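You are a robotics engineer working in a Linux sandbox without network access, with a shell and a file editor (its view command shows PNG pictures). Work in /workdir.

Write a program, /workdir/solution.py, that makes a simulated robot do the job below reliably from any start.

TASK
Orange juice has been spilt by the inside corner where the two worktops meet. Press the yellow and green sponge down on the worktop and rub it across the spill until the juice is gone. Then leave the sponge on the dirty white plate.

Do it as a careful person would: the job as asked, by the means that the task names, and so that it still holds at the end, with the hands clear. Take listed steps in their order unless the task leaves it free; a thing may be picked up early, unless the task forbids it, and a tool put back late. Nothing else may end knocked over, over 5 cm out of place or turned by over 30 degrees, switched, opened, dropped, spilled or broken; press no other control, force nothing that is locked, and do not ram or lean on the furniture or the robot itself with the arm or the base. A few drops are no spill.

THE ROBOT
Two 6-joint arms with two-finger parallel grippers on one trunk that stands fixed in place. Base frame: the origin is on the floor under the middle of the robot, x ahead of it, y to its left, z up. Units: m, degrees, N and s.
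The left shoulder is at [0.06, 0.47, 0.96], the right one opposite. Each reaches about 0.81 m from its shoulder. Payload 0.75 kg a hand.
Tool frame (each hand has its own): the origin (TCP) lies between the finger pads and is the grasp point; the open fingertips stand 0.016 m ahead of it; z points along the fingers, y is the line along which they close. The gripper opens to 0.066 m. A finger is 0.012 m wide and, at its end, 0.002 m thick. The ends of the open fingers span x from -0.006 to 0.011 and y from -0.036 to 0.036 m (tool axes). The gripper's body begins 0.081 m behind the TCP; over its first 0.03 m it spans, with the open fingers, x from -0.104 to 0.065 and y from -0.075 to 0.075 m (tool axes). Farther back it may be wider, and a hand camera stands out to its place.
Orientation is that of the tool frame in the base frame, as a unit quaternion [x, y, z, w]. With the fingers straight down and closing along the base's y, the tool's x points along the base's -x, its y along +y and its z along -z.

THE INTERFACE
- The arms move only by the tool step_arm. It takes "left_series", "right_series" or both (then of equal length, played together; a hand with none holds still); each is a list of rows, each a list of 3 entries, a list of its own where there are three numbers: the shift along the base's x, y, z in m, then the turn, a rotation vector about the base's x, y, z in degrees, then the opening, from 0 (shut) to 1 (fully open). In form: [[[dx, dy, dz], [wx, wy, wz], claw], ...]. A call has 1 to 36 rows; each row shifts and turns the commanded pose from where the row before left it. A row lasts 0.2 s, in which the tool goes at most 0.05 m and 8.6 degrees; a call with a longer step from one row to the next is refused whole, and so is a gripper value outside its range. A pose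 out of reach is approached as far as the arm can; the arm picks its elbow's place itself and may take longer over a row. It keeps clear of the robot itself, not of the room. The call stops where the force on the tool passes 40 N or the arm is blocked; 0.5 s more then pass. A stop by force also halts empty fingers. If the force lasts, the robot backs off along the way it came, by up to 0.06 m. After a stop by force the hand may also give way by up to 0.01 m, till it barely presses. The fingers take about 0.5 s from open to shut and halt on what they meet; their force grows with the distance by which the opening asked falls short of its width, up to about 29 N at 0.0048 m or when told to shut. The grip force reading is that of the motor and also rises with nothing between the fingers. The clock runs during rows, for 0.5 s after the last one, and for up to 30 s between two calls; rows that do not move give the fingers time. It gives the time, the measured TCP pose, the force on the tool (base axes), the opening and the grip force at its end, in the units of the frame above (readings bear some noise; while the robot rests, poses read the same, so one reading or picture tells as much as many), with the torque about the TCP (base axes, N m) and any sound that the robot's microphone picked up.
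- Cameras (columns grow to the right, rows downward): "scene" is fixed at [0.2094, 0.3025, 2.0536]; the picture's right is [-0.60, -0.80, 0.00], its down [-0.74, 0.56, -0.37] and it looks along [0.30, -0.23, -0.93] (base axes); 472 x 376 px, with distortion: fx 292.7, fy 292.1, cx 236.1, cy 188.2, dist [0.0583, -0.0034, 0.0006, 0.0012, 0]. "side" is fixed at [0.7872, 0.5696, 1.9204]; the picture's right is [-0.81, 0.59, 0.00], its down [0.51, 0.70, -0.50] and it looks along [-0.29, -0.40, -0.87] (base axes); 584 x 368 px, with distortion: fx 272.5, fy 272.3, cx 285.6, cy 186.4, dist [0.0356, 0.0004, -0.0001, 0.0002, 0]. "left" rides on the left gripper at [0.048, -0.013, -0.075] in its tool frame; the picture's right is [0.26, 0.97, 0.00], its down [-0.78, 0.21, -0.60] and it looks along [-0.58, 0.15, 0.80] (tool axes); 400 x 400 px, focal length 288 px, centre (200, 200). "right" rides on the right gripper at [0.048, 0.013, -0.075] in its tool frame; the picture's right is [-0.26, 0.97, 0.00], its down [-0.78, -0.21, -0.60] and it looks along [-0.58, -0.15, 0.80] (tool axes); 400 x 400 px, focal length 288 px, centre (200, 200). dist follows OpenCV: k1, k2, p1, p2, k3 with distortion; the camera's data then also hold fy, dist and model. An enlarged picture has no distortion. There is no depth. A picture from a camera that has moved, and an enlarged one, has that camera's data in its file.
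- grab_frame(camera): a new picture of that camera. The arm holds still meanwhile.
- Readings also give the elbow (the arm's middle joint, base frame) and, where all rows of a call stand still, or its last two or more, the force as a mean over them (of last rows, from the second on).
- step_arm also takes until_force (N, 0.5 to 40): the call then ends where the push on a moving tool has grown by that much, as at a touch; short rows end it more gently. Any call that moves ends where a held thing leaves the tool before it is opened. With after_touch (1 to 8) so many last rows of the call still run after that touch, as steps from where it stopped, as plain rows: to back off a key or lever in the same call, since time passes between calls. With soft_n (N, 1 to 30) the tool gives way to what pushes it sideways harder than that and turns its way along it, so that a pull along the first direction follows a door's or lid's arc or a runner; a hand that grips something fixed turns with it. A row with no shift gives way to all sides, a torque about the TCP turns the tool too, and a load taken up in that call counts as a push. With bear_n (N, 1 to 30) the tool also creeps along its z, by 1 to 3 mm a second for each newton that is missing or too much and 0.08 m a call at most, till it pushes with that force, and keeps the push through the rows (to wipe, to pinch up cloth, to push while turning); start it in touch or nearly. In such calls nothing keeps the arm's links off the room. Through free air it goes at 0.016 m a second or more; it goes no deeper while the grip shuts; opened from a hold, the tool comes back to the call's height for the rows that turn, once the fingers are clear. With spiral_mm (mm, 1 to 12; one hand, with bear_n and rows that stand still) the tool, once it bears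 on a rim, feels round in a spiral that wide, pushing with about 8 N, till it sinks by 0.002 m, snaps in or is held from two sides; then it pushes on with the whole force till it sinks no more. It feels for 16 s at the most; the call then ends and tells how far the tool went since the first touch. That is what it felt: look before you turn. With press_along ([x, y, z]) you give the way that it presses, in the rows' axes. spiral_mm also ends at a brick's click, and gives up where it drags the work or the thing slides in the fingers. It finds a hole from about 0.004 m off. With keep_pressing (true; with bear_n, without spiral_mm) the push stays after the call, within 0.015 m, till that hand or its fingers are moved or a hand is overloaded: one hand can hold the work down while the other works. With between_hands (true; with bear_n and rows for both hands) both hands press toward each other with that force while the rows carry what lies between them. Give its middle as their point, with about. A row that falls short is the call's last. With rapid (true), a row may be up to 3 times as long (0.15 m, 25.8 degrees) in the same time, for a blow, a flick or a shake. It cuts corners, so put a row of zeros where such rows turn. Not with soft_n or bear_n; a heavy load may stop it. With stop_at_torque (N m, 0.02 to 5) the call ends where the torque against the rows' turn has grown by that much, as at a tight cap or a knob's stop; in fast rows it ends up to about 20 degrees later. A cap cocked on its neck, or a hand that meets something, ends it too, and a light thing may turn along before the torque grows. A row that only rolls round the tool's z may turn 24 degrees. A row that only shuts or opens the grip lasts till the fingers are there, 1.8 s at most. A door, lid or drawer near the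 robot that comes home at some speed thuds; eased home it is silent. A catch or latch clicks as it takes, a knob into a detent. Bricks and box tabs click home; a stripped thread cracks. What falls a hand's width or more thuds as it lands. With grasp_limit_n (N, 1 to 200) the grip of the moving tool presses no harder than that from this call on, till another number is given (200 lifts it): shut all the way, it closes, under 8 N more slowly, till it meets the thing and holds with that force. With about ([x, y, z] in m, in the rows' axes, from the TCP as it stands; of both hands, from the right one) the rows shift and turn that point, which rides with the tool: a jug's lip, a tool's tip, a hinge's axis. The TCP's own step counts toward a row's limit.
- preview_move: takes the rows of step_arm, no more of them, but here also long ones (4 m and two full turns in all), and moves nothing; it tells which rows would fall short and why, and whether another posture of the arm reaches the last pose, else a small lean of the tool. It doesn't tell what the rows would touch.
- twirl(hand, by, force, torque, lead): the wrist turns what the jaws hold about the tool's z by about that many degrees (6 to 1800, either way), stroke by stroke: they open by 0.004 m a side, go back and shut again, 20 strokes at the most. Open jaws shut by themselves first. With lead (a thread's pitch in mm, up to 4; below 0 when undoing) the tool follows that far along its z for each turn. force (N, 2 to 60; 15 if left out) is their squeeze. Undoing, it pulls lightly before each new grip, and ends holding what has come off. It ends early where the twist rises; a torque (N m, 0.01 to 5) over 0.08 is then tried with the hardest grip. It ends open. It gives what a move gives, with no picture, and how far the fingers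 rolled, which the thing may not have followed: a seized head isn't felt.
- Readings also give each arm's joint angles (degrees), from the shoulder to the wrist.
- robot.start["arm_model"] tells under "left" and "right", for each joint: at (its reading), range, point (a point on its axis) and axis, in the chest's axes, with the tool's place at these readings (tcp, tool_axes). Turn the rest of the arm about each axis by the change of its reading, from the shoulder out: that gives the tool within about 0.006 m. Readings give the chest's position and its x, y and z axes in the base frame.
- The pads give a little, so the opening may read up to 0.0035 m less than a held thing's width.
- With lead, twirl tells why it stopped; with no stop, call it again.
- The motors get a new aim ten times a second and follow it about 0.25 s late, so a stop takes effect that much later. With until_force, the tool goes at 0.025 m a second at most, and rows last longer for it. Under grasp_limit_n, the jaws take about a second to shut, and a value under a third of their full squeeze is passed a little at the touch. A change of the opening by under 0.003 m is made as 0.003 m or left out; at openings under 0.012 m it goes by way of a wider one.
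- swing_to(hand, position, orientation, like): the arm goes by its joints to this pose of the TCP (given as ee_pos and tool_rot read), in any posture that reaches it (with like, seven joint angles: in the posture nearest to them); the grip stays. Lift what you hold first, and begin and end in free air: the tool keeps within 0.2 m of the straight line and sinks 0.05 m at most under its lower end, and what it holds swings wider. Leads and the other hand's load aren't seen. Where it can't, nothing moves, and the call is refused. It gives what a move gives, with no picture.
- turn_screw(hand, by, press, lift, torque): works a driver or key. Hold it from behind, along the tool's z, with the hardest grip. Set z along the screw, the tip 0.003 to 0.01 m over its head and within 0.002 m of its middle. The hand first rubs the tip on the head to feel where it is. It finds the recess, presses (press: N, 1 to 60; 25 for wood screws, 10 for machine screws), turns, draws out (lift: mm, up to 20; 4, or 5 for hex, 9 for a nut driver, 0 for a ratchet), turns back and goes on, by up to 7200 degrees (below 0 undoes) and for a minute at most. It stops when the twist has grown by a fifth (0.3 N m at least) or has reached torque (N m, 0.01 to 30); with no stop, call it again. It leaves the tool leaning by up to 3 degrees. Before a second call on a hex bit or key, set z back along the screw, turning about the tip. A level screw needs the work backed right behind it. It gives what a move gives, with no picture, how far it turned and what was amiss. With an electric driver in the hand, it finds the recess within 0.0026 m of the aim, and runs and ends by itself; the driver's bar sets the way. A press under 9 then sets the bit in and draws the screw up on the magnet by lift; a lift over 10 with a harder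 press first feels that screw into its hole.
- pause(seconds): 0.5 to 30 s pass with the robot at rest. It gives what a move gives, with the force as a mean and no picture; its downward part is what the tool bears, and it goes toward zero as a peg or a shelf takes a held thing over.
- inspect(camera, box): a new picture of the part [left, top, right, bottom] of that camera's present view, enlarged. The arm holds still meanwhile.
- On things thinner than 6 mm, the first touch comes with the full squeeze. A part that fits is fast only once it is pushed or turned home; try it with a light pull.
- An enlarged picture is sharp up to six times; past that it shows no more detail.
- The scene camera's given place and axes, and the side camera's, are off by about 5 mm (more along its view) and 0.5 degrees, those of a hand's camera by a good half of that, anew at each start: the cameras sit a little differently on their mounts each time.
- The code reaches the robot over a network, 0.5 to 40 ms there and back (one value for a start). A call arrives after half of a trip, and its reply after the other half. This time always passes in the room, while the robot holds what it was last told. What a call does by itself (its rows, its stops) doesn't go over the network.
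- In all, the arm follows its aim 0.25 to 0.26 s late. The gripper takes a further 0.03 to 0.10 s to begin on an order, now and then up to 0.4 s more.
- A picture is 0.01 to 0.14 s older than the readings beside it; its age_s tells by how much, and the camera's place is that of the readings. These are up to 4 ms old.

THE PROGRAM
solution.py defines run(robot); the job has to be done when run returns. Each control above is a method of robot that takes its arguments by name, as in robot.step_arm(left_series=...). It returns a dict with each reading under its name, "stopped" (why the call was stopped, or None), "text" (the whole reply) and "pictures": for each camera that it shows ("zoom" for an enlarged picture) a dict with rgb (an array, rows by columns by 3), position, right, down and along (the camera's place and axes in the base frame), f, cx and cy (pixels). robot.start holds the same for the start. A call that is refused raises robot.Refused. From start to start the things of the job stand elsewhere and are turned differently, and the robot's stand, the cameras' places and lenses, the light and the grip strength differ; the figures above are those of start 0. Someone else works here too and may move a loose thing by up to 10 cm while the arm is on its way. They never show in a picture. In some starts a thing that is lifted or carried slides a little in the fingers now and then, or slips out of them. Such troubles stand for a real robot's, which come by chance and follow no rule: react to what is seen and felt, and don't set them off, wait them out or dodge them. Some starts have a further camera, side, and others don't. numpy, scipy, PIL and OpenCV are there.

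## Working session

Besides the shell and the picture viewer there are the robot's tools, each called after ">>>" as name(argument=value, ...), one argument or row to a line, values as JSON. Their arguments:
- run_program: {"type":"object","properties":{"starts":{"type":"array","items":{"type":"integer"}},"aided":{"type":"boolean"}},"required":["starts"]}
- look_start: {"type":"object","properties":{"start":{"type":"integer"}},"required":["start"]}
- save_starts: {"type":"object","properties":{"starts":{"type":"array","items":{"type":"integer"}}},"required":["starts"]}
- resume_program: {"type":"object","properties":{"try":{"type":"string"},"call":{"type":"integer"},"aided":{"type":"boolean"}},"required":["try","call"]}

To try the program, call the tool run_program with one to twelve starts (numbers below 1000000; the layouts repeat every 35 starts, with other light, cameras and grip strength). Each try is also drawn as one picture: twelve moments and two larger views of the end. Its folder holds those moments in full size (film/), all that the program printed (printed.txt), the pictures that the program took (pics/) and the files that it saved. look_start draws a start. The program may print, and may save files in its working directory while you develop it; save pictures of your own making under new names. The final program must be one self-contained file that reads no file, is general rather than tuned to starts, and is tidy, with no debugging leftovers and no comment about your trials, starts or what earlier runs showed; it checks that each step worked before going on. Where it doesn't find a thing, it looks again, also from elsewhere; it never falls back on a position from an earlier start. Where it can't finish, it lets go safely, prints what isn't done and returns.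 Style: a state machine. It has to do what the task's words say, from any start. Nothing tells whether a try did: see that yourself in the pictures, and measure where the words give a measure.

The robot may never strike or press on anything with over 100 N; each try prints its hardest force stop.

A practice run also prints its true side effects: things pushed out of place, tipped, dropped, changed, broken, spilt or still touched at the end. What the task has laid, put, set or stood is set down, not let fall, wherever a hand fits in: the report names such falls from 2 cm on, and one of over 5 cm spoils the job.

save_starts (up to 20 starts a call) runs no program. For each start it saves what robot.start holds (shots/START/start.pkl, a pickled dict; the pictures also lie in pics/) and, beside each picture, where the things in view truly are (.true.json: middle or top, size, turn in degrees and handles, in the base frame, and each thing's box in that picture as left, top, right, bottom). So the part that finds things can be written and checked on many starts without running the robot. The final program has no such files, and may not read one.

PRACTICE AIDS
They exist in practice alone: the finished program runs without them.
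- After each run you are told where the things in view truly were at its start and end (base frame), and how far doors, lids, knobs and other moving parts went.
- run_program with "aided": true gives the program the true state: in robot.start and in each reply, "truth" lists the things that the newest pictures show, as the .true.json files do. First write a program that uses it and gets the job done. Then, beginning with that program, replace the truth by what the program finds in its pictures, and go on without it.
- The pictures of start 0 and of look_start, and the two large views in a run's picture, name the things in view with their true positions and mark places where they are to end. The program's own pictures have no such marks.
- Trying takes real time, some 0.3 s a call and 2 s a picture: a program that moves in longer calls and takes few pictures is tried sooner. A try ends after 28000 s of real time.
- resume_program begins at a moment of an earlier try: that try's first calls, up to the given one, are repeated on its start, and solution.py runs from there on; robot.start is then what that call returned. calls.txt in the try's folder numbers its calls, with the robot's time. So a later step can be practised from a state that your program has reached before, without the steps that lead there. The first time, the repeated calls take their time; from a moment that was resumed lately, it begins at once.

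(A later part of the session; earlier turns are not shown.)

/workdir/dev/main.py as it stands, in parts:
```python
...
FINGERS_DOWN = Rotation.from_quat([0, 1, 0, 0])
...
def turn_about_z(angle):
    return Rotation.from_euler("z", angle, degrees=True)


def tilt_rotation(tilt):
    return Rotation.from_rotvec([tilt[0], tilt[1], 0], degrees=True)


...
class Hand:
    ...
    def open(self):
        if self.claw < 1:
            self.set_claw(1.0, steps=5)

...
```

```bash
cd /workdir; cat dev/mk.sh; wc -l dev/main.py dev/job.py; cat dev/main.py
```

```text
cd /workdir; cat dev/main.py dev/job.py "$@" > solution.py; python3 -c "import ast;ast.parse(open('solution.py').read())"
  551 dev/main.py
  399 dev/job.py
  950 total
"""Wipe the spilt juice off the worktop with the sponge, then leave the sponge on the plate.

The right arm does the job. The fixed cameras find the things, the hand camera guides the
grasp, and a state machine (class Job) checks each step before it goes on to the next.
Lengths are in metres and angles in degrees, in the base frame unless said otherwise.
"""
import copy
from collections import Counter
from dataclasses import dataclass

import cv2
import numpy as np
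from scipy.optimize import least_squares
from scipy.spatial.transform import Rotation

# The things.
WORKTOP = 0.90
SPONGE_SIZE = np.array([0.0935, 0.062, 0.0315])
ON_ITS_SIDE = SPONGE_SIZE[[0, 2, 1]]
SCOURER_THICKNESS = 0.0075
PLATE_RADIUS = 0.099
PLATE_RIM = WORKTOP + 0.019
PLATE_FLOOR = WORKTOP + 0.006

# The robot. A finger is given by its outline as the hand camera sees it, in the tool frame.
FINGERS_DOWN = Rotation.from_quat([0, 1, 0, 0])
TIP_AHEAD = 0.016
FINGER_TIP = np.array([[x, y, TIP_AHEAD] for x in (-0.0024, 0.0076) for y in (0.033, 0.035)])
FINGER_SHANK = np.array([[x, y, -0.004] for x in (-0.0093, 0.0029) for y in (0.0347, 0.0693)])
ARM_RADIUS = 0.075
SHOULDER = np.array([0.06, -0.47, 0.96])
MAX_ROWS = 36
REACH_MIDDLE, REACH_HALF = np.array([0.45, -0.42]), np.array([0.35, 0.52])
PARK_RIGHT = np.array([0.20, -0.68, 1.12])
PARK_LEFT = np.array([0.22, 0.28, 1.15])
LOOKOUTS = [(0.24, y, 1.14) for y in (-0.62, -0.48, -0.34, -0.20)]

# The way of working.
LEAN = 15.0             # keeps the gripper's body away from what stands behind the sponge
TRAVEL_HEIGHT = WORKTOP + 0.10
STANDOFFS = [(0.085, 0.105), (0.04, 0.055), (0.016, 0.036), (0.004, 0.028)]  # behind, above
AIM_ASIDE = 0.0008      # the soft arm drifts this far sideways on its way down
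GRIP_HEIGHT = 0.0255    # of the TCP over the sponge's underside
GRIP_CLAW = 0.3
FIRM_GRIP = 11.0        # N: what the sponge's whole width gives at that opening
LEAST_GRIP = 3.0
CLEARANCE = 0.018       # under the carried sponge
WIPE_HEADING = -90.0    # strokes run along the worktop and along the sponge's length
WIPE_FORCE = 4.0
WIPE_PACE = 0.017
LANE_LIMIT = 0.038      # from the spill's middle: keeps the gripper off the things beside it
STROKES_PER_LANE = 4
TRACE_WARMTH = 0.035    # a film of juice looks at least this much warmer than the worktop
TRACE_AREA = 0.3e-4
ON_PLATE = 0.04         # the sponge's middle may lie this far from the plate's


# ---------------------------------------------------------------- geometry

def turn_about_z(angle):
    return Rotation.from_euler("z", angle, degrees=True)


def tilt_rotation(tilt):
    return Rotation.from_rotvec([tilt[0], tilt[1], 0], degrees=True)


def heading_vector(heading):
    return np.array([np.cos(np.radians(heading)), np.sin(np.radians(heading))])


def like_heading(heading, reference):
    """Of the heading and its opposite, the one nearer to the reference."""
    return reference + (heading - reference + 90) % 180 - 90


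def at_height(xy, z):
    return np.array([xy[0], xy[1], z])


def hull_distance(corners, points):
    """Signed distance of picture points from the convex hull of the corners (outside: above 0)."""
    hull = corners[cv2.convexHull(corners.astype(np.float32), returnPoints=False)[:, 0]]
    edges = np.roll(hull, -1, axis=0) - hull
    normals = np.stack([edges[:, 1], -edges[:, 0]], axis=1)
    normals /= np.linalg.norm(normals, axis=1, keepdims=True) + 1e-9
    return (points @ normals.T - (hull * normals).sum(axis=1)).max(axis=1)


def finger_corners(side, length=1.0):
    shank = FINGER_TIP + length * (FINGER_SHANK - FINGER_TIP)
    return np.vstack([FINGER_TIP, shank]) * [1, side, 1]


# ---------------------------------------------------------------- pictures

def morph(mask, operation, size):
    kernel = cv2.getStructuringElement(cv2.MORPH_ELLIPSE, (size, size))
    return cv2.morphologyEx(mask.astype(np.uint8), operation, kernel) > 0


def blobs(mask):
    """The connected parts of a mask, the largest first."""
    _, labels, stats, _ = cv2.connectedComponentsWithStats(mask.astype(np.uint8))
    return [labels == 1 + i for i in np.argsort(-stats[1:, cv2.CC_STAT_AREA])[:12]]


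def outline(mask):
    contours, _ = cv2.findContours(mask.astype(np.uint8), cv2.RETR_EXTERNAL, cv2.CHAIN_APPROX_NONE)
    return max(contours, key=len)[:, 0]


def to_hsv(rgb, blur=0.7):
    smooth = cv2.GaussianBlur(rgb.astype(np.float32) / 255, (0, 0), blur)
    return cv2.split(cv2.cvtColor(smooth, cv2.COLOR_RGB2HSV))


class View:
    """A picture and its camera. 'clear' marks the pixels that the robot doesn't cover."""

    def __init__(self, picture):
        self.rgb = np.asarray(picture["rgb"])
        self.position = np.array(picture["position"], float)
        self.axes = np.array([picture["right"], picture["down"], picture["along"]], float)
        self.focal = np.array([picture["f"], picture.get("fy") or picture["f"]])
        self.centre = np.array([picture["cx"], picture["cy"]])
        self.dist = np.zeros(5) if picture.get("dist") is None else np.array(picture["dist"])
        self.clear = np.ones(self.rgb.shape[:2], bool)
        self.tcp = self.position

    def project(self, points):
        local = (np.asarray(points) - self.position) @ self.axes.T
        depth = np.maximum(local[..., 2], 1e-3)
        x, y = local[..., 0] / depth, local[..., 1] / depth
        k1, k2, p1, p2, k3 = self.dist
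        r = np.minimum(x * x + y * y, 4.0)
        gain = 1 + r * (k1 + r * (k2 + r * k3))
        bent = [x * gain + 2 * p1 * x * y + p2 * (r + 2 * x * x),
                y * gain + 2 * p2 * x * y + p1 * (r + 2 * y * y)]
        return np.stack(bent, axis=-1) * self.focal + self.centre

    def tilted(self, tilt):
        """This view of the hand camera, with the hand tilted about its TCP."""
        view, rotation = copy.copy(self), tilt_rotation(tilt)
        view.position = self.tcp + rotation.apply(self.position - self.tcp)
        view.axes = rotation.apply(self.axes)
        return view

    def shifted(self, shift):
        view = copy.copy(self)
        view.position = self.position + shift
        return view

    def pixels_for(self, length, point):
        return length * self.focal[0] / max((point - self.position) @ self.axes[2], 0.05)

    def box_round(self, point, radius):
        """The part of the picture that shows a ball round the point, or None."""
        half = self.pixels_for(radius, point)
        middle, size = self.project(point), np.array(self.rgb.shape[1::-1])
        low, high = np.maximum(middle - half, 0), np.minimum(middle + half, size)
        return [int(v) for v in (*low, *high)] if (high - low > half).all() else None


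class TopView:
    """A view redrawn as a map of a level plane: rows run along x, columns along y."""

    def __init__(self, view, middle, half, z, cell):
        self.cell = cell
        self.origin = np.asarray(middle[:2]) - half
        shape = np.round(2 * half * np.ones(2) / cell).astype(int)
        self.xy = self.origin + cell * np.moveaxis(np.indices(shape), 0, -1)
        pixels = view.project(np.dstack([self.xy, np.full(shape, z)])) - 0.5
        pixels = np.clip(pixels, -10, 10000).astype(np.float32)
        self.rgb = cv2.remap(view.rgb.astype(np.float32), pixels, None, cv2.INTER_LINEAR,
                             borderMode=cv2.BORDER_REPLICATE)
        self.seen = cv2.remap(view.clear.astype(np.uint8), pixels, None, cv2.INTER_NEAREST) > 0

    def mask_of(self, points):
        mask = np.zeros(self.seen.shape, bool)
        cells = np.round((points - self.origin) / self.cell).astype(int)
        mask[tuple(np.clip(cells, 0, np.array(mask.shape) - 1).T)] = True
        return morph(mask, cv2.MORPH_CLOSE, 5)

    def grown(self, mask, distance):
        return morph(mask, cv2.MORPH_DILATE, 2 * round(distance / self.cell) + 1)

    def area(self, mask):
        return mask.sum() * self.cell ** 2


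# ---------------------------------------------------------------- the sponge

@dataclass
class Sponge:
    middle: np.ndarray
    heading: float
    size: np.ndarray    # length, width and height as it lies

    @property
    def top(self):
        return self.middle[2] + self.size[2] / 2

    @property
    def lies_flat(self):
        return self.size[2] < self.size[1]

    def corners(self, layer=None):
        """The corners of the whole sponge, or of its top layer of the given thickness."""
        half = self.size / 2
        low = -half[2] if layer is None else half[2] - layer
        local = [[x, y, z] for x in (-half[0], half[0]) for y in (-half[1], half[1])
                 for z in (low, half[2])]
        return self.middle + turn_about_z(self.heading).apply(local)


def sponge_masks(rgb, clear):
    """The sponge's green part and the whole of it, or None where it doesn't show."""
    hue, saturation, value = to_hsv(rgb)
    chroma = saturation * value
    vivid = clear & (hue > 38) & (hue < 190) & (saturation > 0.45) & (chroma > 0.05)
    greenish = vivid & (hue > 120)
    parts = blobs(morph(morph(vivid, cv2.MORPH_OPEN, 3), cv2.MORPH_CLOSE, 7))
    parts = [part for part in parts if (part & vivid).sum() >= 60]
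    if not parts:
        return None
    core = max(parts, key=lambda part: (saturation * (1 + 3 * greenish))[part].sum()) & vivid
    main = core & greenish if (core & greenish).sum() > 0.3 * core.sum() else core
    coloured = (hue > 38) & (hue < 195) & (saturation > 0.35)
    lit = coloured & (chroma > 0.45 * np.median(chroma[main]))
    parts = blobs(morph(morph(lit, cv2.MORPH_OPEN, 3), cv2.MORPH_CLOSE, 7))
    if not parts:
        return None
    whole = max(parts, key=lambda part: (part & core).sum())
    hull = cv2.fillConvexPoly(np.zeros(whole.shape, np.uint8), cv2.convexHull(outline(whole)), 1)
    whole = blobs(whole | (coloured & (hull > 0)))[0]   # with the shadows that fall on it
    return morph(whole & coloured & (hue > 110), cv2.MORPH_CLOSE, 7), whole


def spot_sponge(view, middle=REACH_MIDDLE, half=REACH_HALF):
    """A rough place of the sponge from any camera: (merit, Sponge), or None."""
    top = TopView(view, middle, half, WORKTOP + 0.8 * SPONGE_SIZE[2], 0.002)
    masks = sponge_masks(top.rgb, top.seen)
    if masks is None:
        return None
    green, whole = masks
    face = blobs(green)[0] if green.sum() > 0.4 * whole.sum() else whole
    share = top.area(face) / (SPONGE_SIZE[0] * SPONGE_SIZE[1])
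    if not 0.3 < share < 3.0:
        return None
    centre, (a, b), angle = cv2.minAreaRect((1000 * top.xy[face]).astype(np.float32))
    heading = like_heading(angle + (90 if b > a else 0), -30)
    place = at_height(np.array(centre) / 1000, WORKTOP + SPONGE_SIZE[2] / 2)
    return min(share, 1 / share) + green.sum() / whole.sum(), Sponge(place, heading, SPONGE_SIZE)


def free_outline(view, mask):
    """Points of a mask's outline that lie neither at the picture's border nor at a finger."""
    points = outline(mask)
    inside = (points > 2).all(axis=1) & (points < np.array(mask.shape[::-1]) - 3).all(axis=1)
    return points[inside & view.clear[points[:, 1], points[:, 0]]][::2] + 0.5


def fit_sponge(view, guess, tilt, tilt_spread, height_spread):
    """Fit the sponge's box and the hand's tilt error to a picture of the hand camera.

    Returns (misfit in metres, Sponge, tilt), or None where too little of it shows.
    """
    masks = sponge_masks(view.rgb, view.clear)
    if masks is None:
        return None
    green, whole = masks
    green_up = guess.lies_flat and green.sum() > 0.55 * whole.sum()
    layer = SCOURER_THICKNESS if green_up else None
    points = free_outline(view, blobs(green)[0] if green_up else whole)
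    if len(points) < 30:
        return None
    pixel = np.linalg.norm(guess.middle - view.position) / view.focal[0]

    def sponge_of(p):
        return Sponge(guess.middle + p[:3] / 1000, guess.heading + p[3], guess.size)

    def misses(p):
        corners = view.tilted(tilt + p[4:]).project(sponge_of(p).corners(layer))
        return pixel * (hull_distance(corners, points) + 0.5)

    def residuals(p):
        misfits = misses(p) / 0.002
        priors = [p[:2] / 50, [p[2] / 1000 / height_spread, p[3] / 50], p[4:] / tilt_spread]
        return np.concatenate([misfits / np.sqrt(1 + np.abs(misfits)), *priors])

    limits = np.array([60, 60, 25, 40, 20, 20])
    p = least_squares(residuals, np.zeros(6), bounds=(-limits, limits), max_nfev=60).x
    return np.abs(misses(p)).mean(), sponge_of(p), tilt + p[4:]


# ---------------------------------------------------------------- the plate and the fingers

def spot_plate(view, middle=REACH_MIDDLE, half=REACH_HALF):
    """The middle of the bright disc of the plate's size: (share of its rim seen, xy), or None."""
    top = TopView(view, middle, half, PLATE_RIM, 0.0025)
    light = np.log(cv2.GaussianBlur(top.rgb.max(axis=2), (0, 0), 1.5) + 8)
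    slope = np.array(np.gradient(light)) * morph(top.seen, cv2.MORPH_ERODE, 5)
    slope /= np.maximum(np.hypot(*slope), 0.12)
    radius = PLATE_RADIUS / top.cell
    reach = int(radius) + 4
    offsets = np.indices((2 * reach + 1,) * 2) - reach
    distance = np.hypot(*offsets) + 1e-6
    ring = np.exp(-0.5 * (distance - radius) ** 2)
    inward = -offsets / distance * ring / ring.sum()
    score = sum(cv2.filter2D(s.astype(np.float32), -1, k.astype(np.float32),
                             borderType=cv2.BORDER_CONSTANT) for s, k in zip(slope, inward))
    best = np.unravel_index(score.argmax(), score.shape)
    if score[best] < 0.33:
        return None
    return score[best], top.xy[best]


def fit_camera_mount(view, tool):
    """How far the hand camera sits off its given place (tool axes), or None.

    The open fingertips have to show against the white plate.
    """
    light = cv2.GaussianBlur(view.rgb.max(axis=2).astype(np.float32), (0, 0), 0.7)
    plate = outline(blobs(light > 0.62 * np.percentile(light, 90))[0])
    hull = cv2.convexHull(plate)
    notches = np.array([p + 0.5 for p in plate
                        if cv2.pointPolygonTest(hull, (float(p[0]), float(p[1])), True) > 5])
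    if len(notches) == 0:
        return None
    fingers = []
    for side in (-1, 1):
        corners = view.tcp + tool.apply(finger_corners(side))
        tip = view.project(corners[:4].mean(axis=0))
        fingers.append((corners, notches[np.linalg.norm(notches - tip, axis=1) < 45]))
    if min(len(points) for _, points in fingers) < 35:
        return None

    def misses(shift):
        seen_from = view.shifted(tool.apply(shift / 1000))
        return np.concatenate([hull_distance(seen_from.project(corners), points) - 0.5
                               for corners, points in fingers])

    shift = least_squares(misses, np.zeros(3), loss="soft_l1").x
    if np.abs(misses(shift)).mean() > 1.5 or np.linalg.norm(shift) > 12:
        return None
    return shift / 1000


# ---------------------------------------------------------------- the juice

def orange_mask(top):
    hue, saturation, value = to_hsv(top.rgb, 1.0)
    return top.seen & (hue > 12) & (hue < 39) & (saturation > 0.2) & (value > 0.13)


def spot_spill(view, middle=REACH_MIDDLE, half=REACH_HALF):
    """The orange patch on the dark worktop: (merit, its points as rows of xy), or None."""
    top = TopView(view, middle, half, WORKTOP, 0.002)
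    _, saturation, value = to_hsv(top.rgb, 1.0)
    found = []
    for patch in blobs(morph(orange_mask(top), cv2.MORPH_OPEN, 5)):
        if not 0.0008 < top.area(patch) < 0.03:
            continue
        around = top.grown(patch, 0.02) & ~top.grown(patch, 0.01)
        level = np.median(value[patch])
        dark_around = np.mean((value[around] < 0.6 * level) & top.seen[around])
        spread = np.linalg.eigvalsh(np.cov(top.xy[patch].T))
        plumpness = np.sqrt(spread[0] / spread[1])
        strength = np.median(saturation[patch])
        if dark_around > 0.5 and plumpness > 0.35 and strength > 0.24:
            merit = dark_around * plumpness * strength * min(1.0, top.area(patch) / 0.004)
            found.append((merit, top.xy[patch]))
    return max(found, key=lambda f: f[0], default=None)


def match_spill(view, spill):
    """The shift that lays a known spill on what a close view shows of it, or None."""
    reach = 20
    top = TopView(view, spill.mean(axis=0), 0.13, WORKTOP, 0.002)
    votes = (2 * orange_mask(top) - 1) * top.seen
    shape = top.mask_of(spill)[reach:-reach, reach:-reach]
    score = cv2.matchTemplate(votes.astype(np.float32), shape.astype(np.float32), cv2.TM_CCORR)
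    if score.max() < 0.4 * shape.sum():
        return None
    return (np.array(np.unravel_index(score.argmax(), score.shape)) - reach) * top.cell


def spot_traces(view, spill):
    """What is left of a spill, as rows of xy (none when it is clean), or None where it is hidden.

    Even a thin film of juice is warmer in colour than the worktop round it, once the
    bluish sheen of the daylight is allowed for.
    """
    middle = spill.mean(axis=0)
    top = TopView(view, middle, 0.12, WORKTOP, 0.001)
    red, green, blue = cv2.split(cv2.GaussianBlur(top.rgb, (0, 0), 2.5))
    warmth = (red - blue) / (red + blue + 8)
    wet = top.mask_of(spill)
    zone = top.grown(wet, 0.018)
    ring = top.grown(wet, 0.048) & ~zone & top.seen
    if top.area(ring) < 0.004:
        return None
    whitish = (blue > 2.2 * np.percentile(blue[ring], 35) + 10) & (warmth < 0.1)
    greenish = green - (red + blue) / 2 > 0.15 * green + 3
    bare = top.seen & ~top.grown(whitish | greenish, 0.006)
    ring &= bare
    if top.area(ring) < 0.004 or bare[zone].mean() < 0.5:
        return None
    terms = np.dstack([np.ones_like(warmth), top.xy - middle, np.log(blue + 4)])
    plain = ring
    for _ in range(4):
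        excess = warmth - terms @ np.linalg.lstsq(terms[plain], warmth[plain], rcond=None)[0]
        noise = np.median(np.abs(excess[ring]))
        plain = ring & (np.abs(excess) < 3 * noise + 0.002)
    traces = zone & bare & (excess > max(TRACE_WARMTH, 5 * noise))
    return top.xy[traces] if top.area(traces) > TRACE_AREA else np.empty((0, 2))


def best_of(findings):
    findings = [f for f in findings if f is not None]
    return max(findings, key=lambda f: f[0])[1] if findings else None


# ---------------------------------------------------------------- the arm

class Dropped(Exception):
    """The sponge has left the fingers."""


class Blocked(Exception):
    """The arm has met something, or doesn't get where it is sent."""


class Hand:
    """The right arm with its gripper and camera."""

    def __init__(self, robot):
        self.robot = robot
        self.reading = robot.start
        self.claw = 1.0
        self.carrying = False
        self.mount = np.zeros(3)    # error of the camera's place on the gripper
        self.tilt = np.zeros(2)     # true tilt of the hand less its reading, about x and y

    @property
    def position(self):
        return np.array(self.reading["right_ee_pos"])

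    @property
    def rotation(self):
        return Rotation.from_quat(self.reading["right_tool_rot"])

    @property
    def grip(self):
        return self.reading["right_gripper_force"]

    @property
    def heading(self):
        across = self.rotation.apply([0, 1, 0])
        return np.degrees(np.arctan2(-across[0], across[1]))

    def attitude(self, heading, lean=LEAN, tilt=None):
        """The reading at which the fingers truly point down, leaning ahead along the heading."""
        wanted = turn_about_z(heading) * Rotation.from_euler("y", -lean, degrees=True) * FINGERS_DOWN
        return tilt_rotation(self.tilt if tilt is None else tilt).inv() * wanted

    def rows(self, shift, turn=(0, 0, 0), pace=0.03, count=None):
        shift, turn = np.asarray(shift, float), np.asarray(turn, float)
        count = count or int(max(1, np.ceil(np.linalg.norm(shift) / pace),
                                 np.ceil(np.linalg.norm(turn) / 7)))
        return [[(shift / count).tolist(), (turn / count).tolist(), self.claw]] * count

    def play(self, rows, **options):
        """Play the rows. Returns whether they all ran."""
        for first in range(0, len(rows), MAX_ROWS):
            self.reading = self.robot.step_arm(right_series=rows[first:first + MAX_ROWS], **options)
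            stopped = self.reading["stopped"]
            if self.carrying and self.grip < LEAST_GRIP:
                self.carrying = False
                raise Dropped
            if stopped and "left the tool" not in stopped:
                raise Blocked(stopped)
            if stopped:
                return False
        return True

    def move(self, position, rotation=None, pace=0.03, tolerance=0.006, tries=3):
        """Go to a pose, and make up for what the soft joints leave of the way."""
        rotation = self.rotation if rotation is None else rotation
        for _ in range(tries):
            shift = position - self.position
            turn = (rotation * self.rotation.inv()).as_rotvec(degrees=True)
            if np.linalg.norm(shift) < tolerance and np.linalg.norm(turn) < 2:
                return
            self.play(self.rows(shift, turn, pace))
        if np.linalg.norm(position - self.position) > 0.03:
            raise Blocked("a pose is out of reach")

    def rise_to(self, z, pace=0.02):
        if self.position[2] < z - 0.006:
            self.move(at_height(self.position, z), pace=pace)

    def sink_to(self, z, tolerance, slant=(0, 0)):
        """Go down in a straight line, with no sideways correction to rub on what is beside."""
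        way = tilt_rotation(slant).inv().apply([0, 0, 1])
        for _ in range(4):
            if self.position[2] - z < tolerance:
                return
            self.play(self.rows(way / way[2] * (z - self.position[2]), pace=0.007))

    def travel(self, position, rotation):
        """Go to a pose with the empty hand, over the things on the worktop."""
        self.rise_to(TRAVEL_HEIGHT)
        self.move(position, rotation, tolerance=0.015)

    def set_claw(self, claw, steps=1):
        openings = np.linspace(self.claw, claw, steps + 1)[1:]
        self.claw = claw
        rows = [[[0, 0, 0], [0, 0, 0], float(opening)] for opening in openings]
        still = self.rows((0, 0, 0), count=2)
        if not self.play(rows + still):
            self.play(still)

    def open(self):
        if self.claw < 1:
            self.set_claw(1.0, steps=5)

    def look(self):
        """A picture of the hand camera, with the open fingers masked."""
        view = View(self.robot.grab_frame(camera="right")["pictures"]["right"])
        view = view.shifted(self.rotation.apply(self.mount))
        view.tcp = self.position
        fingers = np.zeros(view.clear.shape, np.uint8)
        for side in (-1, 1):
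            pixels = view.project(view.tcp + self.rotation.apply(finger_corners(side, 4.0)))
            cv2.fillConvexPoly(fingers, cv2.convexHull(pixels.astype(np.int32)), 1)
        view.clear = ~morph(fingers, cv2.MORPH_DILATE, 19)
        return view

    def masked_in(self, view):
        """A fixed camera's view with this arm marked as not clear."""
        back = self.rotation.apply([0, 0, -0.1])
        joints = [SHOULDER, np.array(self.reading["right_elbow"]),
                  self.position + 2 * back, self.position + back]
        arm = np.zeros(view.clear.shape, np.uint8)
        for point in np.vstack([np.linspace(a, b, 12) for a, b in zip(joints, joints[1:])]):
            middle = np.clip(view.project(point), -1e4, 1e4).astype(int)
            cv2.circle(arm, middle.tolist(), int(view.pixels_for(ARM_RADIUS, point)), 1, -1)
        view.clear = arm == 0
        return view
```

```bash
cd /workdir; cat dev/job.py
```

```text
# ---------------------------------------------------------------- the job

class GiveUp(Exception):
    """The job can't be finished."""


class Job:
    """The state machine. Each state is a method that returns the next state, or None at the end.

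    begin > survey > calibrate > map_spill > align > straddle > grasp > wipe <> check
          > place > verify > finish; after a trouble: recover > survey > align ...
    """

    MAX_VISITS = 20

    def __init__(self, robot):
        self.robot = robot
        self.hand = Hand(robot)
        self.cameras = [name for name in ("scene", "side") if name in robot.start["pictures"]]
        self.sponge = self.plate = self.spill = None
        self.spill_in = {}          # the untouched spill as each camera places it
        self.bias = {}              # what to add to each camera's places
        self.dirty = None           # the points that are to be wiped next
        self.tilt = None            # the hand's tilt error against the sponge
        self.slant = np.zeros(2)    # the sponge's own part in that, where it leans on something
        self.aim = AIM_ASIDE
        self.hold_height = None     # of the TCP over the underside of the held sponge
        self.rounds_left = 7
        self.least_traces = np.inf  # the fewest dirty points seen after a round
        self.clean_looks = 0        # rounds in a row after which no juice showed
        self.returns_left = 2       # how often the sponge may be fetched back to wipe again
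        self.clean = self.placed = False

    def run(self):
        state, visits = self.begin, Counter()
        try:
            while state is not None:
                visits[state] += 1
                if visits[state] > self.MAX_VISITS:
                    raise GiveUp(f"too many tries at the step '{state.__name__}'")
                try:
                    state = state()
                except Dropped:
                    print("The sponge slipped out of the fingers.")
                    state = self.recover
                except (Blocked, self.robot.Refused) as trouble:
                    print(f"The arm was held up: {trouble}")
                    state = self.recover
        except GiveUp as reason:
            self.give_up(reason)
        self.report()

    # ---- finding the things

    def begin(self):
        """Take the left arm out of the way."""
        shift = PARK_LEFT - self.robot.start["left_ee_pos"]
        self.robot.step_arm(left_series=self.hand.rows(shift))
        return self.survey

    def survey(self):
        """Find the things with the arm out of view; look round by hand for any that is missing."""
        hand = self.hand
        hand.travel(PARK_RIGHT, hand.attitude(-30, 0))
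        views, lookouts = self.fixed_views(), list(LOOKOUTS)
        mapped = self.dirty is not None
        while True:
            self.sponge = best_of(map(spot_sponge, views))
            self.plate = best_of(map(spot_plate, views))
            self.spill = self.spill if mapped else best_of(map(spot_spill, views))
            things = {"sponge": self.sponge, "plate": self.plate, "spill": self.spill}
            missing = [name for name, thing in things.items() if thing is None]
            if not missing:
                break
            if not lookouts:
                raise GiveUp("not found: " + ", ".join(missing))
            hand.travel(np.array(lookouts.pop(0)), hand.attitude(0, 0))
            views.append(hand.look().tilted(hand.tilt))
        if mapped:
            return self.align
        for camera in self.cameras:
            view = self.close_up(camera, self.spill)
            found = view and spot_spill(view, self.spill.mean(axis=0), 0.12)
            if found:
                self.spill_in[camera] = found[1]
        return self.calibrate

    def calibrate(self):
        """See the fingertips against the plate, to learn where the hand camera really sits."""
        for aside, height in ((0.0, 0.085), (0.012, 0.075), (-0.008, 0.075)):
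            view = self.look_down_at(self.plate - [0.01, aside], height)
            mount = fit_camera_mount(view, self.hand.rotation)
            if mount is not None:
                self.hand.mount = self.hand.mount + mount
                break
            found = spot_plate(view, self.plate, 0.25)
            self.plate = found[1] if found else self.plate
        return self.map_spill

    def map_spill(self):
        """Take the spill's outline from above, and its place from close by in the wiping pose."""
        hand, middle = self.hand, self.spill.mean(axis=0)
        found = spot_spill(self.look_down_at(middle, 0.15), middle, 0.14)
        if found is None:
            return self.survey
        spill = self.spill_in["right"] = found[1]
        over = (middle + spill.mean(axis=0)) / 2 - 0.01 * heading_vector(WIPE_HEADING)
        hand.travel(at_height(over, TRAVEL_HEIGHT), hand.attitude(WIPE_HEADING))
        hand.sink_to(WORKTOP + 0.06, 0.008)
        shift = match_spill(hand.look(), spill)
        self.spill = self.dirty = spill if shift is None else spill + shift
        for camera, points in self.spill_in.items():
            if 0.8 < len(points) / len(spill) < 1.25:
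                self.bias[camera] = self.spill.mean(axis=0) - points.mean(axis=0)
        return self.align

    def fixed_views(self):
        views = []
        for camera in self.cameras:
            view = View(self.robot.grab_frame(camera=camera)["pictures"][camera])
            views.append(view.shifted(at_height(self.bias.get(camera, (0, 0)), 0)))
        return views

    def close_up(self, camera, points):
        """An enlarged picture of a patch of the worktop, or None where it is out of view."""
        middle = at_height(points.mean(axis=0), WORKTOP)
        box = View(self.robot.start["pictures"][camera]).box_round(middle, 0.13)
        return box and View(self.robot.inspect(camera=camera, box=box)["pictures"]["zoom"])

    def look_down_at(self, xy, height):
        upright = self.hand.attitude(0, 0, tilt=(0, 0))
        self.hand.travel(at_height(xy - [0.05, 0], WORKTOP + height), upright)
        return self.hand.look()

    def follow_plate(self):
        """Look where the plate is now, as it may have been moved."""
        plate = best_of(spot_plate(view, self.plate, 0.3) for view in self.fixed_views())
        self.plate = self.plate if plate is None else plate

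    def floor_at(self, xy):
        """The height of what a sponge would rest on at this place."""
        distance = np.linalg.norm(self.plate - xy[:2])
        return np.interp(distance, [0.03, 0.07, 0.11, 0.13],
                         [PLATE_FLOOR, PLATE_RIM - 0.005, PLATE_RIM - 0.005, WORKTOP])

    # ---- taking the sponge

    def align(self):
        """Bring the open fingers over the sponge in stages, with a new look at each."""
        hand, sponge, tilt = self.hand, self.sponge, self.hand.tilt
        hand.rise_to(TRAVEL_HEIGHT)
        stage = 0
        for _ in range(len(STANDOFFS) + 8):
            behind, above = STANDOFFS[stage]
            last = stage == len(STANDOFFS) - 1
            offset = turn_about_z(sponge.heading).apply([behind, self.aim, 0])
            hand.move(at_height(sponge.middle - offset, sponge.top + above),
                      hand.attitude(sponge.heading, tilt=tilt), pace=0.02,
                      tolerance=0.001 if last else 0.008, tries=2)
            seen = self.measure_sponge(hand.look(), sponge, tilt, afresh=stage == 0)
            if seen is None:
                return self.survey
            jump = np.linalg.norm(seen[0].middle - sponge.middle)
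            turned = abs(seen[0].heading - sponge.heading)
            sponge, tilt = seen
            aside = (sponge.middle - hand.position)[:2] @ heading_vector(sponge.heading + 90)
            if jump > 0.035 or turned > 15:
                hand.rise_to(TRAVEL_HEIGHT)
                stage = 0
            elif not last:
                stage += 1
            elif abs(aside - self.aim) < 0.001 and jump < 0.008:
                if self.tilt is None:
                    hand.tilt = tilt
                tipped = np.linalg.norm(tilt - hand.tilt) > 10
                self.sponge, self.tilt, self.slant = sponge, tilt, tipped * (tilt - hand.tilt)
                return self.straddle if sponge.lies_flat else self.grasp
        return self.survey

    def measure_sponge(self, view, guess, tilt, afresh):
        """The sponge's pose and the hand's tilt error from one picture, or None."""
        guesses = [guess]
        if afresh:
            found = spot_sponge(view.tilted(tilt), guess.middle, 0.16)
            if found is None:
                return None
            middle, heading = found[1].middle, like_heading(found[1].heading, guess.heading)
            guesses = [Sponge(at_height(middle, self.floor_at(middle) + size[2] / 2), heading, size)
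                       for size in (SPONGE_SIZE, ON_ITS_SIDE)]
        spreads = (4.0, 0.005) if afresh else (1.5, 0.004)
        fits = [fit_sponge(view, g, tilt, *spreads) for g in guesses]
        fits = [fit for fit in fits if fit is not None and fit[0] < 0.0015]
        return min(fits, key=lambda fit: fit[0])[1:] if fits else None

    def sponge_roll(self, guess, tilt):
        """How far the sponge at the fingers is tipped toward its left side, or None if not there."""
        fit = fit_sponge(self.hand.look(), guess, tilt, 6.0, 0.004)
        if fit is None or fit[0] > 0.004 or np.linalg.norm(fit[1].middle - guess.middle) > 0.03:
            return None
        return (fit[2] - tilt) @ heading_vector(guess.heading)

    def straddle(self):
        """Dip the fingertips past the sponge's edges. The fit is tight: see that none has caught."""
        hand, sponge = self.hand, self.sponge
        hand.sink_to(sponge.top + TIP_AHEAD - 0.0085, 0.002, self.slant)
        roll = self.sponge_roll(sponge, self.tilt)
        if roll is not None and abs(roll) < 1.2:
            return self.grasp
        if roll is not None:
            self.aim = np.clip(self.aim - 0.0012 * np.sign(roll), -0.002, 0.003)
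        self.draw_out(sponge, self.tilt)
        return self.align

    def grasp(self):
        """Go down round the sponge, pinch it deep and lift it a little."""
        hand, sponge = self.hand, self.sponge
        underside = sponge.top - sponge.size[2]
        hand.sink_to(underside + GRIP_HEIGHT, 0.001, self.slant)
        hand.set_claw(GRIP_CLAW)
        if hand.grip < LEAST_GRIP:
            return self.recover
        if hand.grip < FIRM_GRIP:
            sponge.size = ON_ITS_SIDE
            hand.set_claw(GRIP_CLAW / 1.5)
        self.hold_height = hand.position[2] - underside
        hand.carrying, self.placed = True, False
        hand.rise_to(hand.position[2] + CLEARANCE)
        return self.wipe if self.rounds_left else self.place

    def carry(self, xy, heading):
        """Take the sponge to a place, low over the worktop or over the plate's rim."""
        hand = self.hand
        way = np.linspace(hand.position[:2], xy, 30)
        by_plate = np.linalg.norm(way - self.plate, axis=1).min() < PLATE_RADIUS + 0.06
        height = (PLATE_RIM if by_plate else WORKTOP) + self.hold_height + CLEARANCE
        hand.rise_to(height)
        hand.move(at_height(xy, height), hand.attitude(heading), pace=0.025)

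    # ---- wiping

    def wipe(self):
        """Press the sponge on the worktop and rub it to and fro across the juice."""
        self.follow_plate()
        hand, corners = self.hand, self.strokes()
        self.carry(corners[0], WIPE_HEADING)
        hand.move(at_height(corners[0], WORKTOP + self.hold_height + 0.002), pace=0.008,
                  tolerance=0.005, tries=2)
        rows = hand.rows((0, 0, 0), count=3)
        for start, end in zip(corners, corners[1:]):
            rows += hand.rows(at_height(end - start, 0), pace=WIPE_PACE)
        try:
            hand.play(rows, bear_n=WIPE_FORCE, press_along=[0, 0, -1])
        except Blocked as trouble:
            print(f"A stroke was held up: {trouble}")
            self.clean_looks = 0
        return self.check

    def strokes(self):
        """The corners of a zigzag that rubs every dirty point and stays short of the plate."""
        length, width, _ = self.sponge.size
        low, high = self.dirty.min(axis=0), self.dirty.max(axis=0)
        spread = max(0.0, (high[0] - low[0]) / 2 - width / 4)
        count = 1 + int(np.ceil(2 * spread / (0.55 * width)))
        lanes = (low[0] + high[0]) / 2 + np.linspace(spread, -spread, count)
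        spill_x = (self.spill[:, 0].min() + self.spill[:, 0].max()) / 2
        lanes = np.clip(lanes, spill_x - LANE_LIMIT, spill_x + LANE_LIMIT)
        ends = [high[1] + 0.03, low[1] - 0.03]
        gap = max(0.0, np.abs(lanes - self.plate[0]).min() - width / 2)
        if gap < PLATE_RADIUS and self.plate[1] > high[1]:
            rim = self.plate[1] - np.sqrt(PLATE_RADIUS ** 2 - gap ** 2)
            ends[0] = np.clip(rim - length / 2 - 0.02, high[1] - 0.03, ends[0])
        return [np.array([x, ends[i % 2]]) for x in lanes for i in range(STROKES_PER_LANE + 1)]

    def check(self):
        """Take the sponge aside and look for juice. After a clean look, all is wiped once more.

        A tint that wiping doesn't lessen may be a reflection; 'verify' judges it from close by.
        """
        aside = [self.spill[:, 0].mean(), self.spill[:, 1].min() - 0.10]
        self.carry(np.array(aside), WIPE_HEADING)
        findings = []
        for camera in self.cameras:
            view = camera in self.spill_in and self.close_up(camera, self.spill_in[camera])
            if view:
                findings.append(self.traces_in(camera, self.hand.masked_in(view)))
        traces = max((f for f in findings if f is not None), key=len, default=[])
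        if 0 < len(traces) < 0.8 * self.least_traces:
            self.dirty, self.least_traces, self.clean_looks = traces, len(traces), 0
        else:
            self.dirty, self.clean_looks = self.spill, self.clean_looks + 1
        self.clean = self.clean_looks >= 2 and len(traces) == 0
        self.rounds_left = 0 if self.clean_looks >= 2 else self.rounds_left - 1
        return self.wipe if self.rounds_left else self.place

    def traces_in(self, camera, view):
        traces = spot_traces(view, self.spill_in[camera])
        return None if traces is None else traces + self.bias.get(camera, 0)

    # ---- putting the sponge down

    def place(self):
        """Set the sponge down in the middle of the plate."""
        for _ in range(4):
            self.follow_plate()
            if np.linalg.norm(self.plate - self.hand.position[:2]) < 0.015:
                break
            self.carry(self.plate, 0)
        self.set_down()
        return self.verify

    def set_down(self):
        """Lower the sponge, if it is held, till it rests; then let go."""
        hand = self.hand
        if hand.carrying:
            hand.carrying = False
            floor, size = self.floor_at(hand.position), self.sponge.size
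            hand.move(at_height(hand.position, floor + self.hold_height), pace=0.008,
                      tolerance=0.003)
            hand.open()
            middle = at_height(hand.position, floor + size[2] / 2)
            self.draw_out(Sponge(middle, hand.heading, size), hand.tilt)
        hand.open()
        hand.rise_to(TRAVEL_HEIGHT, pace=0.01)

    def draw_out(self, lying, tilt):
        """Lift the open fingers just clear of the sponge, and free it if it clings to one.

        For that the hand rolls, so that the other finger holds the sponge down.
        """
        hand, heading = self.hand, lying.heading
        level = hand.rotation
        above = at_height(lying.middle, lying.top + TIP_AHEAD + 0.012)
        hand.rise_to(above[2], pace=0.01)
        for _ in range(3):
            roll = self.sponge_roll(lying, tilt)
            if roll is None or abs(roll) < 9 or not lying.lies_flat:
                return
            side = -np.sign(roll)
            axis = at_height(heading_vector(heading), 0)
            rolled = Rotation.from_rotvec(30 * side * axis, degrees=True) * level
            over = above + turn_about_z(heading).apply([0, 0.006 * side, 0])
            hand.claw = 0.6
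            hand.move(over, rolled, tolerance=0.004, tries=1)
            hand.move(over - [0, 0, 0.011], rolled, pace=0.005, tolerance=0.002)
            hand.move(over + [0, 0, 0.011], rolled, pace=0.01, tries=2)
            hand.claw = 1.0
            hand.move(above + [0, 0, 0.004], level, pace=0.01, tries=2)

    def verify(self):
        """See from close by that the juice is gone and that the sponge lies on the plate."""
        view = self.look_down_at(self.spill_in["right"].mean(axis=0), 0.15)
        traces = self.traces_in("right", view)
        if traces is not None:
            self.clean = len(traces) == 0
        if not self.clean and self.returns_left:
            self.returns_left -= 1
            self.dirty = self.spill if traces is None else traces
            self.rounds_left, self.least_traces, self.clean_looks = 4, np.inf, 0
        self.follow_plate()
        view = self.look_down_at(self.plate, 0.15).tilted(self.hand.tilt)
        plate, sponge = spot_plate(view, self.plate, 0.2), spot_sponge(view, self.plate, 0.2)
        self.placed = bool(plate and sponge
                           and np.linalg.norm(sponge[1].middle[:2] - plate[1]) < ON_PLATE)
        return self.finish if self.placed and not self.rounds_left else self.survey

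    def finish(self):
        """Take the hand clear."""
        self.hand.travel(PARK_RIGHT, self.hand.attitude(-30, 0))
        return None

    # ---- troubles

    def recover(self):
        """Put down what is held and begin again from a new survey."""
        self.set_down()
        return self.survey

    def give_up(self, reason):
        """Let go safely."""
        print(f"Giving up: {reason}.")
        for _ in range(2):
            try:
                return self.set_down()
            except (Blocked, self.robot.Refused) as trouble:
                print(f"The arm was held up: {trouble}")

    def report(self):
        if not self.clean:
            print("Not done: the juice is not known to be gone.")
        if not self.placed:
            print("Not done: the sponge is not known to lie on the plate.")
        if self.clean and self.placed:
            print("Done: the juice is gone and the sponge lies on the plate.")


def run(robot):
    Job(robot).run()
```

```bash
cd /workdir; python3 - <<'E'
import re
p='dev/main.py'; s=open(p).read()
s=s.replace("GRIP_HEIGHT = 0.0255    # of the TCP over the sponge's underside","GRIP_HEIGHT = 0.030     # of the TCP over the sponge's underside: the tips stay off the worktop")
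s=s.replace("FIRM_GRIP = 11.0        # N: what the sponge's whole width gives at that opening","FIRM_GRIP = 10.0        # N: the sponge's whole width gives more than this at that opening")
s=s.replace("WIPE_FORCE = 4.0","WIPE_FORCE = 3.0")
s=s.replace("""        wanted = turn_about_z(heading) * Rotation.from_euler("y", -lean, degrees=True) * FINGERS_DOWN
""","""        wanted = turn_about_z(heading) * tilt_rotation((0, -lean)) * FINGERS_DOWN
""")
open(p,'w').write(s)
p='dev/job.py'; s=open(p).read()
s=s.replace('''"""How far the sponge at the fingers is tipped toward its left side, or None if not there."""''','''"""How far the sponge at the fingers is tipped to its left, or None if it isn't there."""''')
s=s.replace('''"""Dip the fingertips past the sponge's edges. The fit is tight: see that none has caught."""''','''"""Dip the fingertips past the sponge's edges, a tight fit, and see that none caught."""''')
s=s.replace('"""Go down round the sponge, pinch it deep and lift it a little."""','"""Go down round the sponge, pinch it and lift it a little."""')
open(p,'w').write(s)
E
sh dev/mk.sh; awk 'length>100{print FILENAME": "FNR}' solution.py; cat dev/mkfaults.py; cat dev/hooks.py
```

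```text
import sys,pickle
tab={}
for a in sys.argv[1:]:
    n,f=a.split('='); s=pickle.load(open(f'/workdir/shots/{n}/start.pkl','rb'))
    tab[f]=list(s['left_ee_pos'])+list(s['right_ee_pos'])
open('/workdir/dev/faults.py','w').write('FAULTS=%r\n'%tab+'''
def _fault(start):
    k=np.array(list(start['left_ee_pos'])+list(start['right_ee_pos']))
    return min(FAULTS,key=lambda f:np.linalg.norm(k-FAULTS[f]))
_step=Spy.step_arm
def _drop(s,to=None,turn=0):
    def go(rows): return s.r.step_arm(right_series=rows)
    if to is not None:
        d=np.array(to); n=int(max(np.linalg.norm(d)/0.02,abs(turn)/6))+1
        go([[(d/n).tolist(),[0,0,turn/n],0.3]]*n)
    z=[0,0,0]
    go([[z,z,1.0]]*4); go([[z,z,1.0]]*2); go([[[0,0,0.01],z,1.0]]*3)
    print('  FAULT dropped'); s.done=True
    return s.note('step_arm',dict(right_series=[[z,z,0.3]]),go([[z,z,0.3]]*4))
def _step2(s,**k):
    f=_fault(s.start); h=s.job.hand
    if not getattr(s,'done',False) and h.carrying and 'right_series' in k:
        rows=k['right_series']; flat=np.linalg.norm(np.sum([r[0] for r in rows],axis=0)[:2])
        def part(x):
            kk=dict(k); kk['right_series']=rows[:max(1,int(len(rows)*x))]; s.r.step_arm(**kk)
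        if f=='lift' and s.tag=='grasp': part(1); return _drop(s)
        if f=='carry' and s.tag=='wipe' and flat>0.05: part(0.5); return _drop(s)
        if f=='wipe' and 'bear_n' in k: part(0.6); return _drop(s)
        if f=='aside' and s.tag=='wipe' and s.job.rounds_left<7: return _drop(s)
        if f=='way' and s.tag=='place' and flat>0.1: part(0.45); return _drop(s)
        if f=='rim' and s.tag=='place' and flat>0.1: part(0.8); return _drop(s)
        if f[:3]=='rim' and len(f)>3 and s.tag=='place' and flat>0.1: part(float(f[3:])); return _drop(s)
        if f=='wipe2' and 'bear_n' in k: part(0.5); s.r.step_arm(right_series=[[[0,0,0.007],[0,0,0],0.3]]*3); return _drop(s)
        if f=='toaster' and s.tag=='wipe': return _drop(s,[0.06,0,0])
        if f=='edge' and s.tag=='wipe': return _drop(s,[-0.09,0,0],25)
        if f=='left' and s.tag=='wipe': return _drop(s,[0.0,-0.03,0],55)
    return _step(s,**k)
Spy.step_arm=_step2
_init=Job.__init__
def _init2(self,robot):
    _init(self,robot); f=_fault(robot.start)
    if f=='noside': self.cameras=['scene']
    if f[:5]=='blind': self.cameras=[]
Job.__init__=_init2
_ti=Job.traces_in
def _ti2(self,camera,view):
    r=_ti(self,camera,view)
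    if _fault(self.robot.start)[:5]=='again' and camera=='right' and self.returns_left==2: return self.spill[:200]
    return r
Job.traces_in=_ti2
_bg=Job.begin
def begin(self):
    global GRIP_HEIGHT, WIPE_FORCE
    f=_fault(self.robot.start)
    if f[0]=='v': GRIP_HEIGHT,WIPE_FORCE=map(float,f[1:].split('_')[:2]); print('VARIANT',f)
    return _bg(self)
Job.begin=begin
_wp=Job.wipe
def wipe(self):
    r=_wp(self)
    if _fault(self.robot.start)[0]=='v' and self.clean_looks==1:
        z=[0,0,0]; a=self.hand.position[2]
        for f in (9,11):
            x=self.robot.r.step_arm(right_series=([[[0,0.005,0],z,0.3]]*3+[[[0,-0.005,0],z,0.3]]*3)*2,bear_n=f,press_along=[0,0,-1])
        self.hand.reading=x; print('CLEARANCE %.1f'%(1000*(a-x['right_ee_pos'][2])))
    return r
Job.wipe=wipe
_st=Job.straddle
def straddle(self):
    f=_fault(self.robot.start)
    if f[:4]=='roll' and not getattr(self,'rl',0):
        self.rl=1; h=self.hand; h.move(h.position+[0,float(f[4:]),0],tolerance=0.001); print('  FAULT shifted'); return self.grasp
    return _st(self)
Job.straddle=straddle
_sv=Job.align
def _sv2(self):
    if _fault(self.robot.start)=='moved' and not getattr(self,'mv',0):
        self.mv=1; self.sponge.middle=self.sponge.middle+[-0.06,-0.08,0]
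    return _sv(self)
Job.align=_sv2
''')


# ======== development logging (not part of the final program)
import pickle, functools
np.set_printoptions(precision=4, suppress=True, linewidth=200)
LOG = []
class Spy:
    def __init__(s, r): s.r = r; s.start = r.start; s.Refused = r.Refused; s.job = None; s.tag = 'start'
    def note(s, kind, k, r):
        h = s.job.hand
        if kind == 'step_arm':
            rows = k.get('right_series')
            if rows:
                d = np.sum([x[0] for x in rows], axis=0)
                print(f"  . t{r['time']:.1f} n{len(rows)} d{d.round(4)} c{rows[-1][2]:.2f} p{r['right_ee_pos']} F{r['right_force']} gap {r['right_finger_gap']} gf {r['right_gripper_force']}", 'BEAR' if 'bear_n' in k else '', (r['stopped'] or '')[:90], [l for l in r['text'].split('\n') if 'sound' in l or 'heard' in l] or '')
        else:
            cam = k['camera']; p = r['pictures']['zoom' if kind == 'inspect' else cam]
            LOG.append(dict(tag=s.tag + ' ' + cam, cam=cam, zoom=kind == 'inspect', pic=p, truth=r.get('truth'), pos=h.position, rot=h.rotation.as_quat(), mount=h.mount.copy(), tilt=h.tilt.copy(), reading={a: b for a, b in h.reading.items() if a not in ('pictures', 'truth', 'arm_model')}, spill=s.job.spill, spill_in=dict(s.job.spill_in)))
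            t = [x for x in r.get('truth') or [] if 'sponge' in x['name']]
            if t: print(f"  . pic {len(LOG)-1} true sponge", t[0]['centre'], t[0]['top_z'], 'rel', h.rotation.inv().apply(np.array(t[0]['centre']) - h.position).round(3), [x['centre'] for x in r['truth'] if 'plate' in x['name']])
        return r
    def step_arm(s, **k): return s.note('step_arm', k, s.r.step_arm(**k))
    def grab_frame(s, **k): return s.note('grab', k, s.r.grab_frame(**k))
    def inspect(s, **k): return s.note('inspect', k, s.r.inspect(**k))
def _wrap(name):
    f = getattr(Job, name)
    @functools.wraps(f)
    def g(self):
        self.robot.tag = name; print(f"== {name} t{self.hand.reading['time']} pic {len(LOG)}"); return f(self)
    setattr(Job, name, g)
for _n in ('survey', 'calibrate', 'map_spill', 'align', 'straddle', 'grasp', 'wipe', 'check', 'place', 'verify', 'recover', 'finish', 'regrip'):
    if hasattr(Job, _n): _wrap(_n)
def _show(name, fmt):
    f = globals().get(name)
    if f is None: return
    def g(*a, **k):
        r = f(*a, **k); print('  ' + name, None if r is None else fmt(r)); return r
    globals()[name] = g
_show('fit_sponge', lambda r: f"misfit {r[0]*1000:.2f} at {r[1].middle} h {r[1].heading:.1f} z{r[1].size[2]} tilt {r[2].round(1)}")
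_show('fit_camera_mount', lambda r: r)
_show('spot_plate', lambda r: f"{r[0]:.2f} {r[1]}")
_show('spot_spill', lambda r: f"{r[0]:.2f} {r[1].mean(0)} n{len(r[1])}")
_show('spot_traces', lambda r: f"n{len(r)} {(r.min(0), r.max(0)) if len(r) else ''}")
_show('spot_sponge', lambda r: f"{r[0]:.2f} {r[1].middle} {r[1].heading:.0f}")
_show('match_spill', lambda r: r)
_sr = Job.sponge_roll
def _sr2(self, *a):
    r = _sr(self, *a); print('  ROLL', None if r is None else round(r, 1)); return r
Job.sponge_roll = _sr2
def run(robot):
    import io, contextlib, sys, traceback
    spy = Spy(robot); job = Job(spy); spy.job = job
    with open('log.txt', 'w') as fh, contextlib.redirect_stdout(fh):
        try: job.run()
        except Exception: traceback.print_exc(file=fh); raise
        finally: pickle.dump(LOG, open('log.pkl', 'wb'))
```

```bash
cd /workdir; ls shots | tr '\n' ' '; python3 dev/mkfaults.py 3=blind1 8=blind2 12=lift 19=none1 22=carry 27=wipe2 30=way 33=rim 5=none2 16=noside; sh dev/mk.sh dev/hooks.py dev/faults.py; ls
```

```text
0 1 10 11 12 13 14 15 16 17 18 19 2 20 21 22 23 24 25 26 27 28 29 3 30 31 32 33 34 4 5 6 7 8 9 dev
pics
runs
shots
solution.py
start0
```

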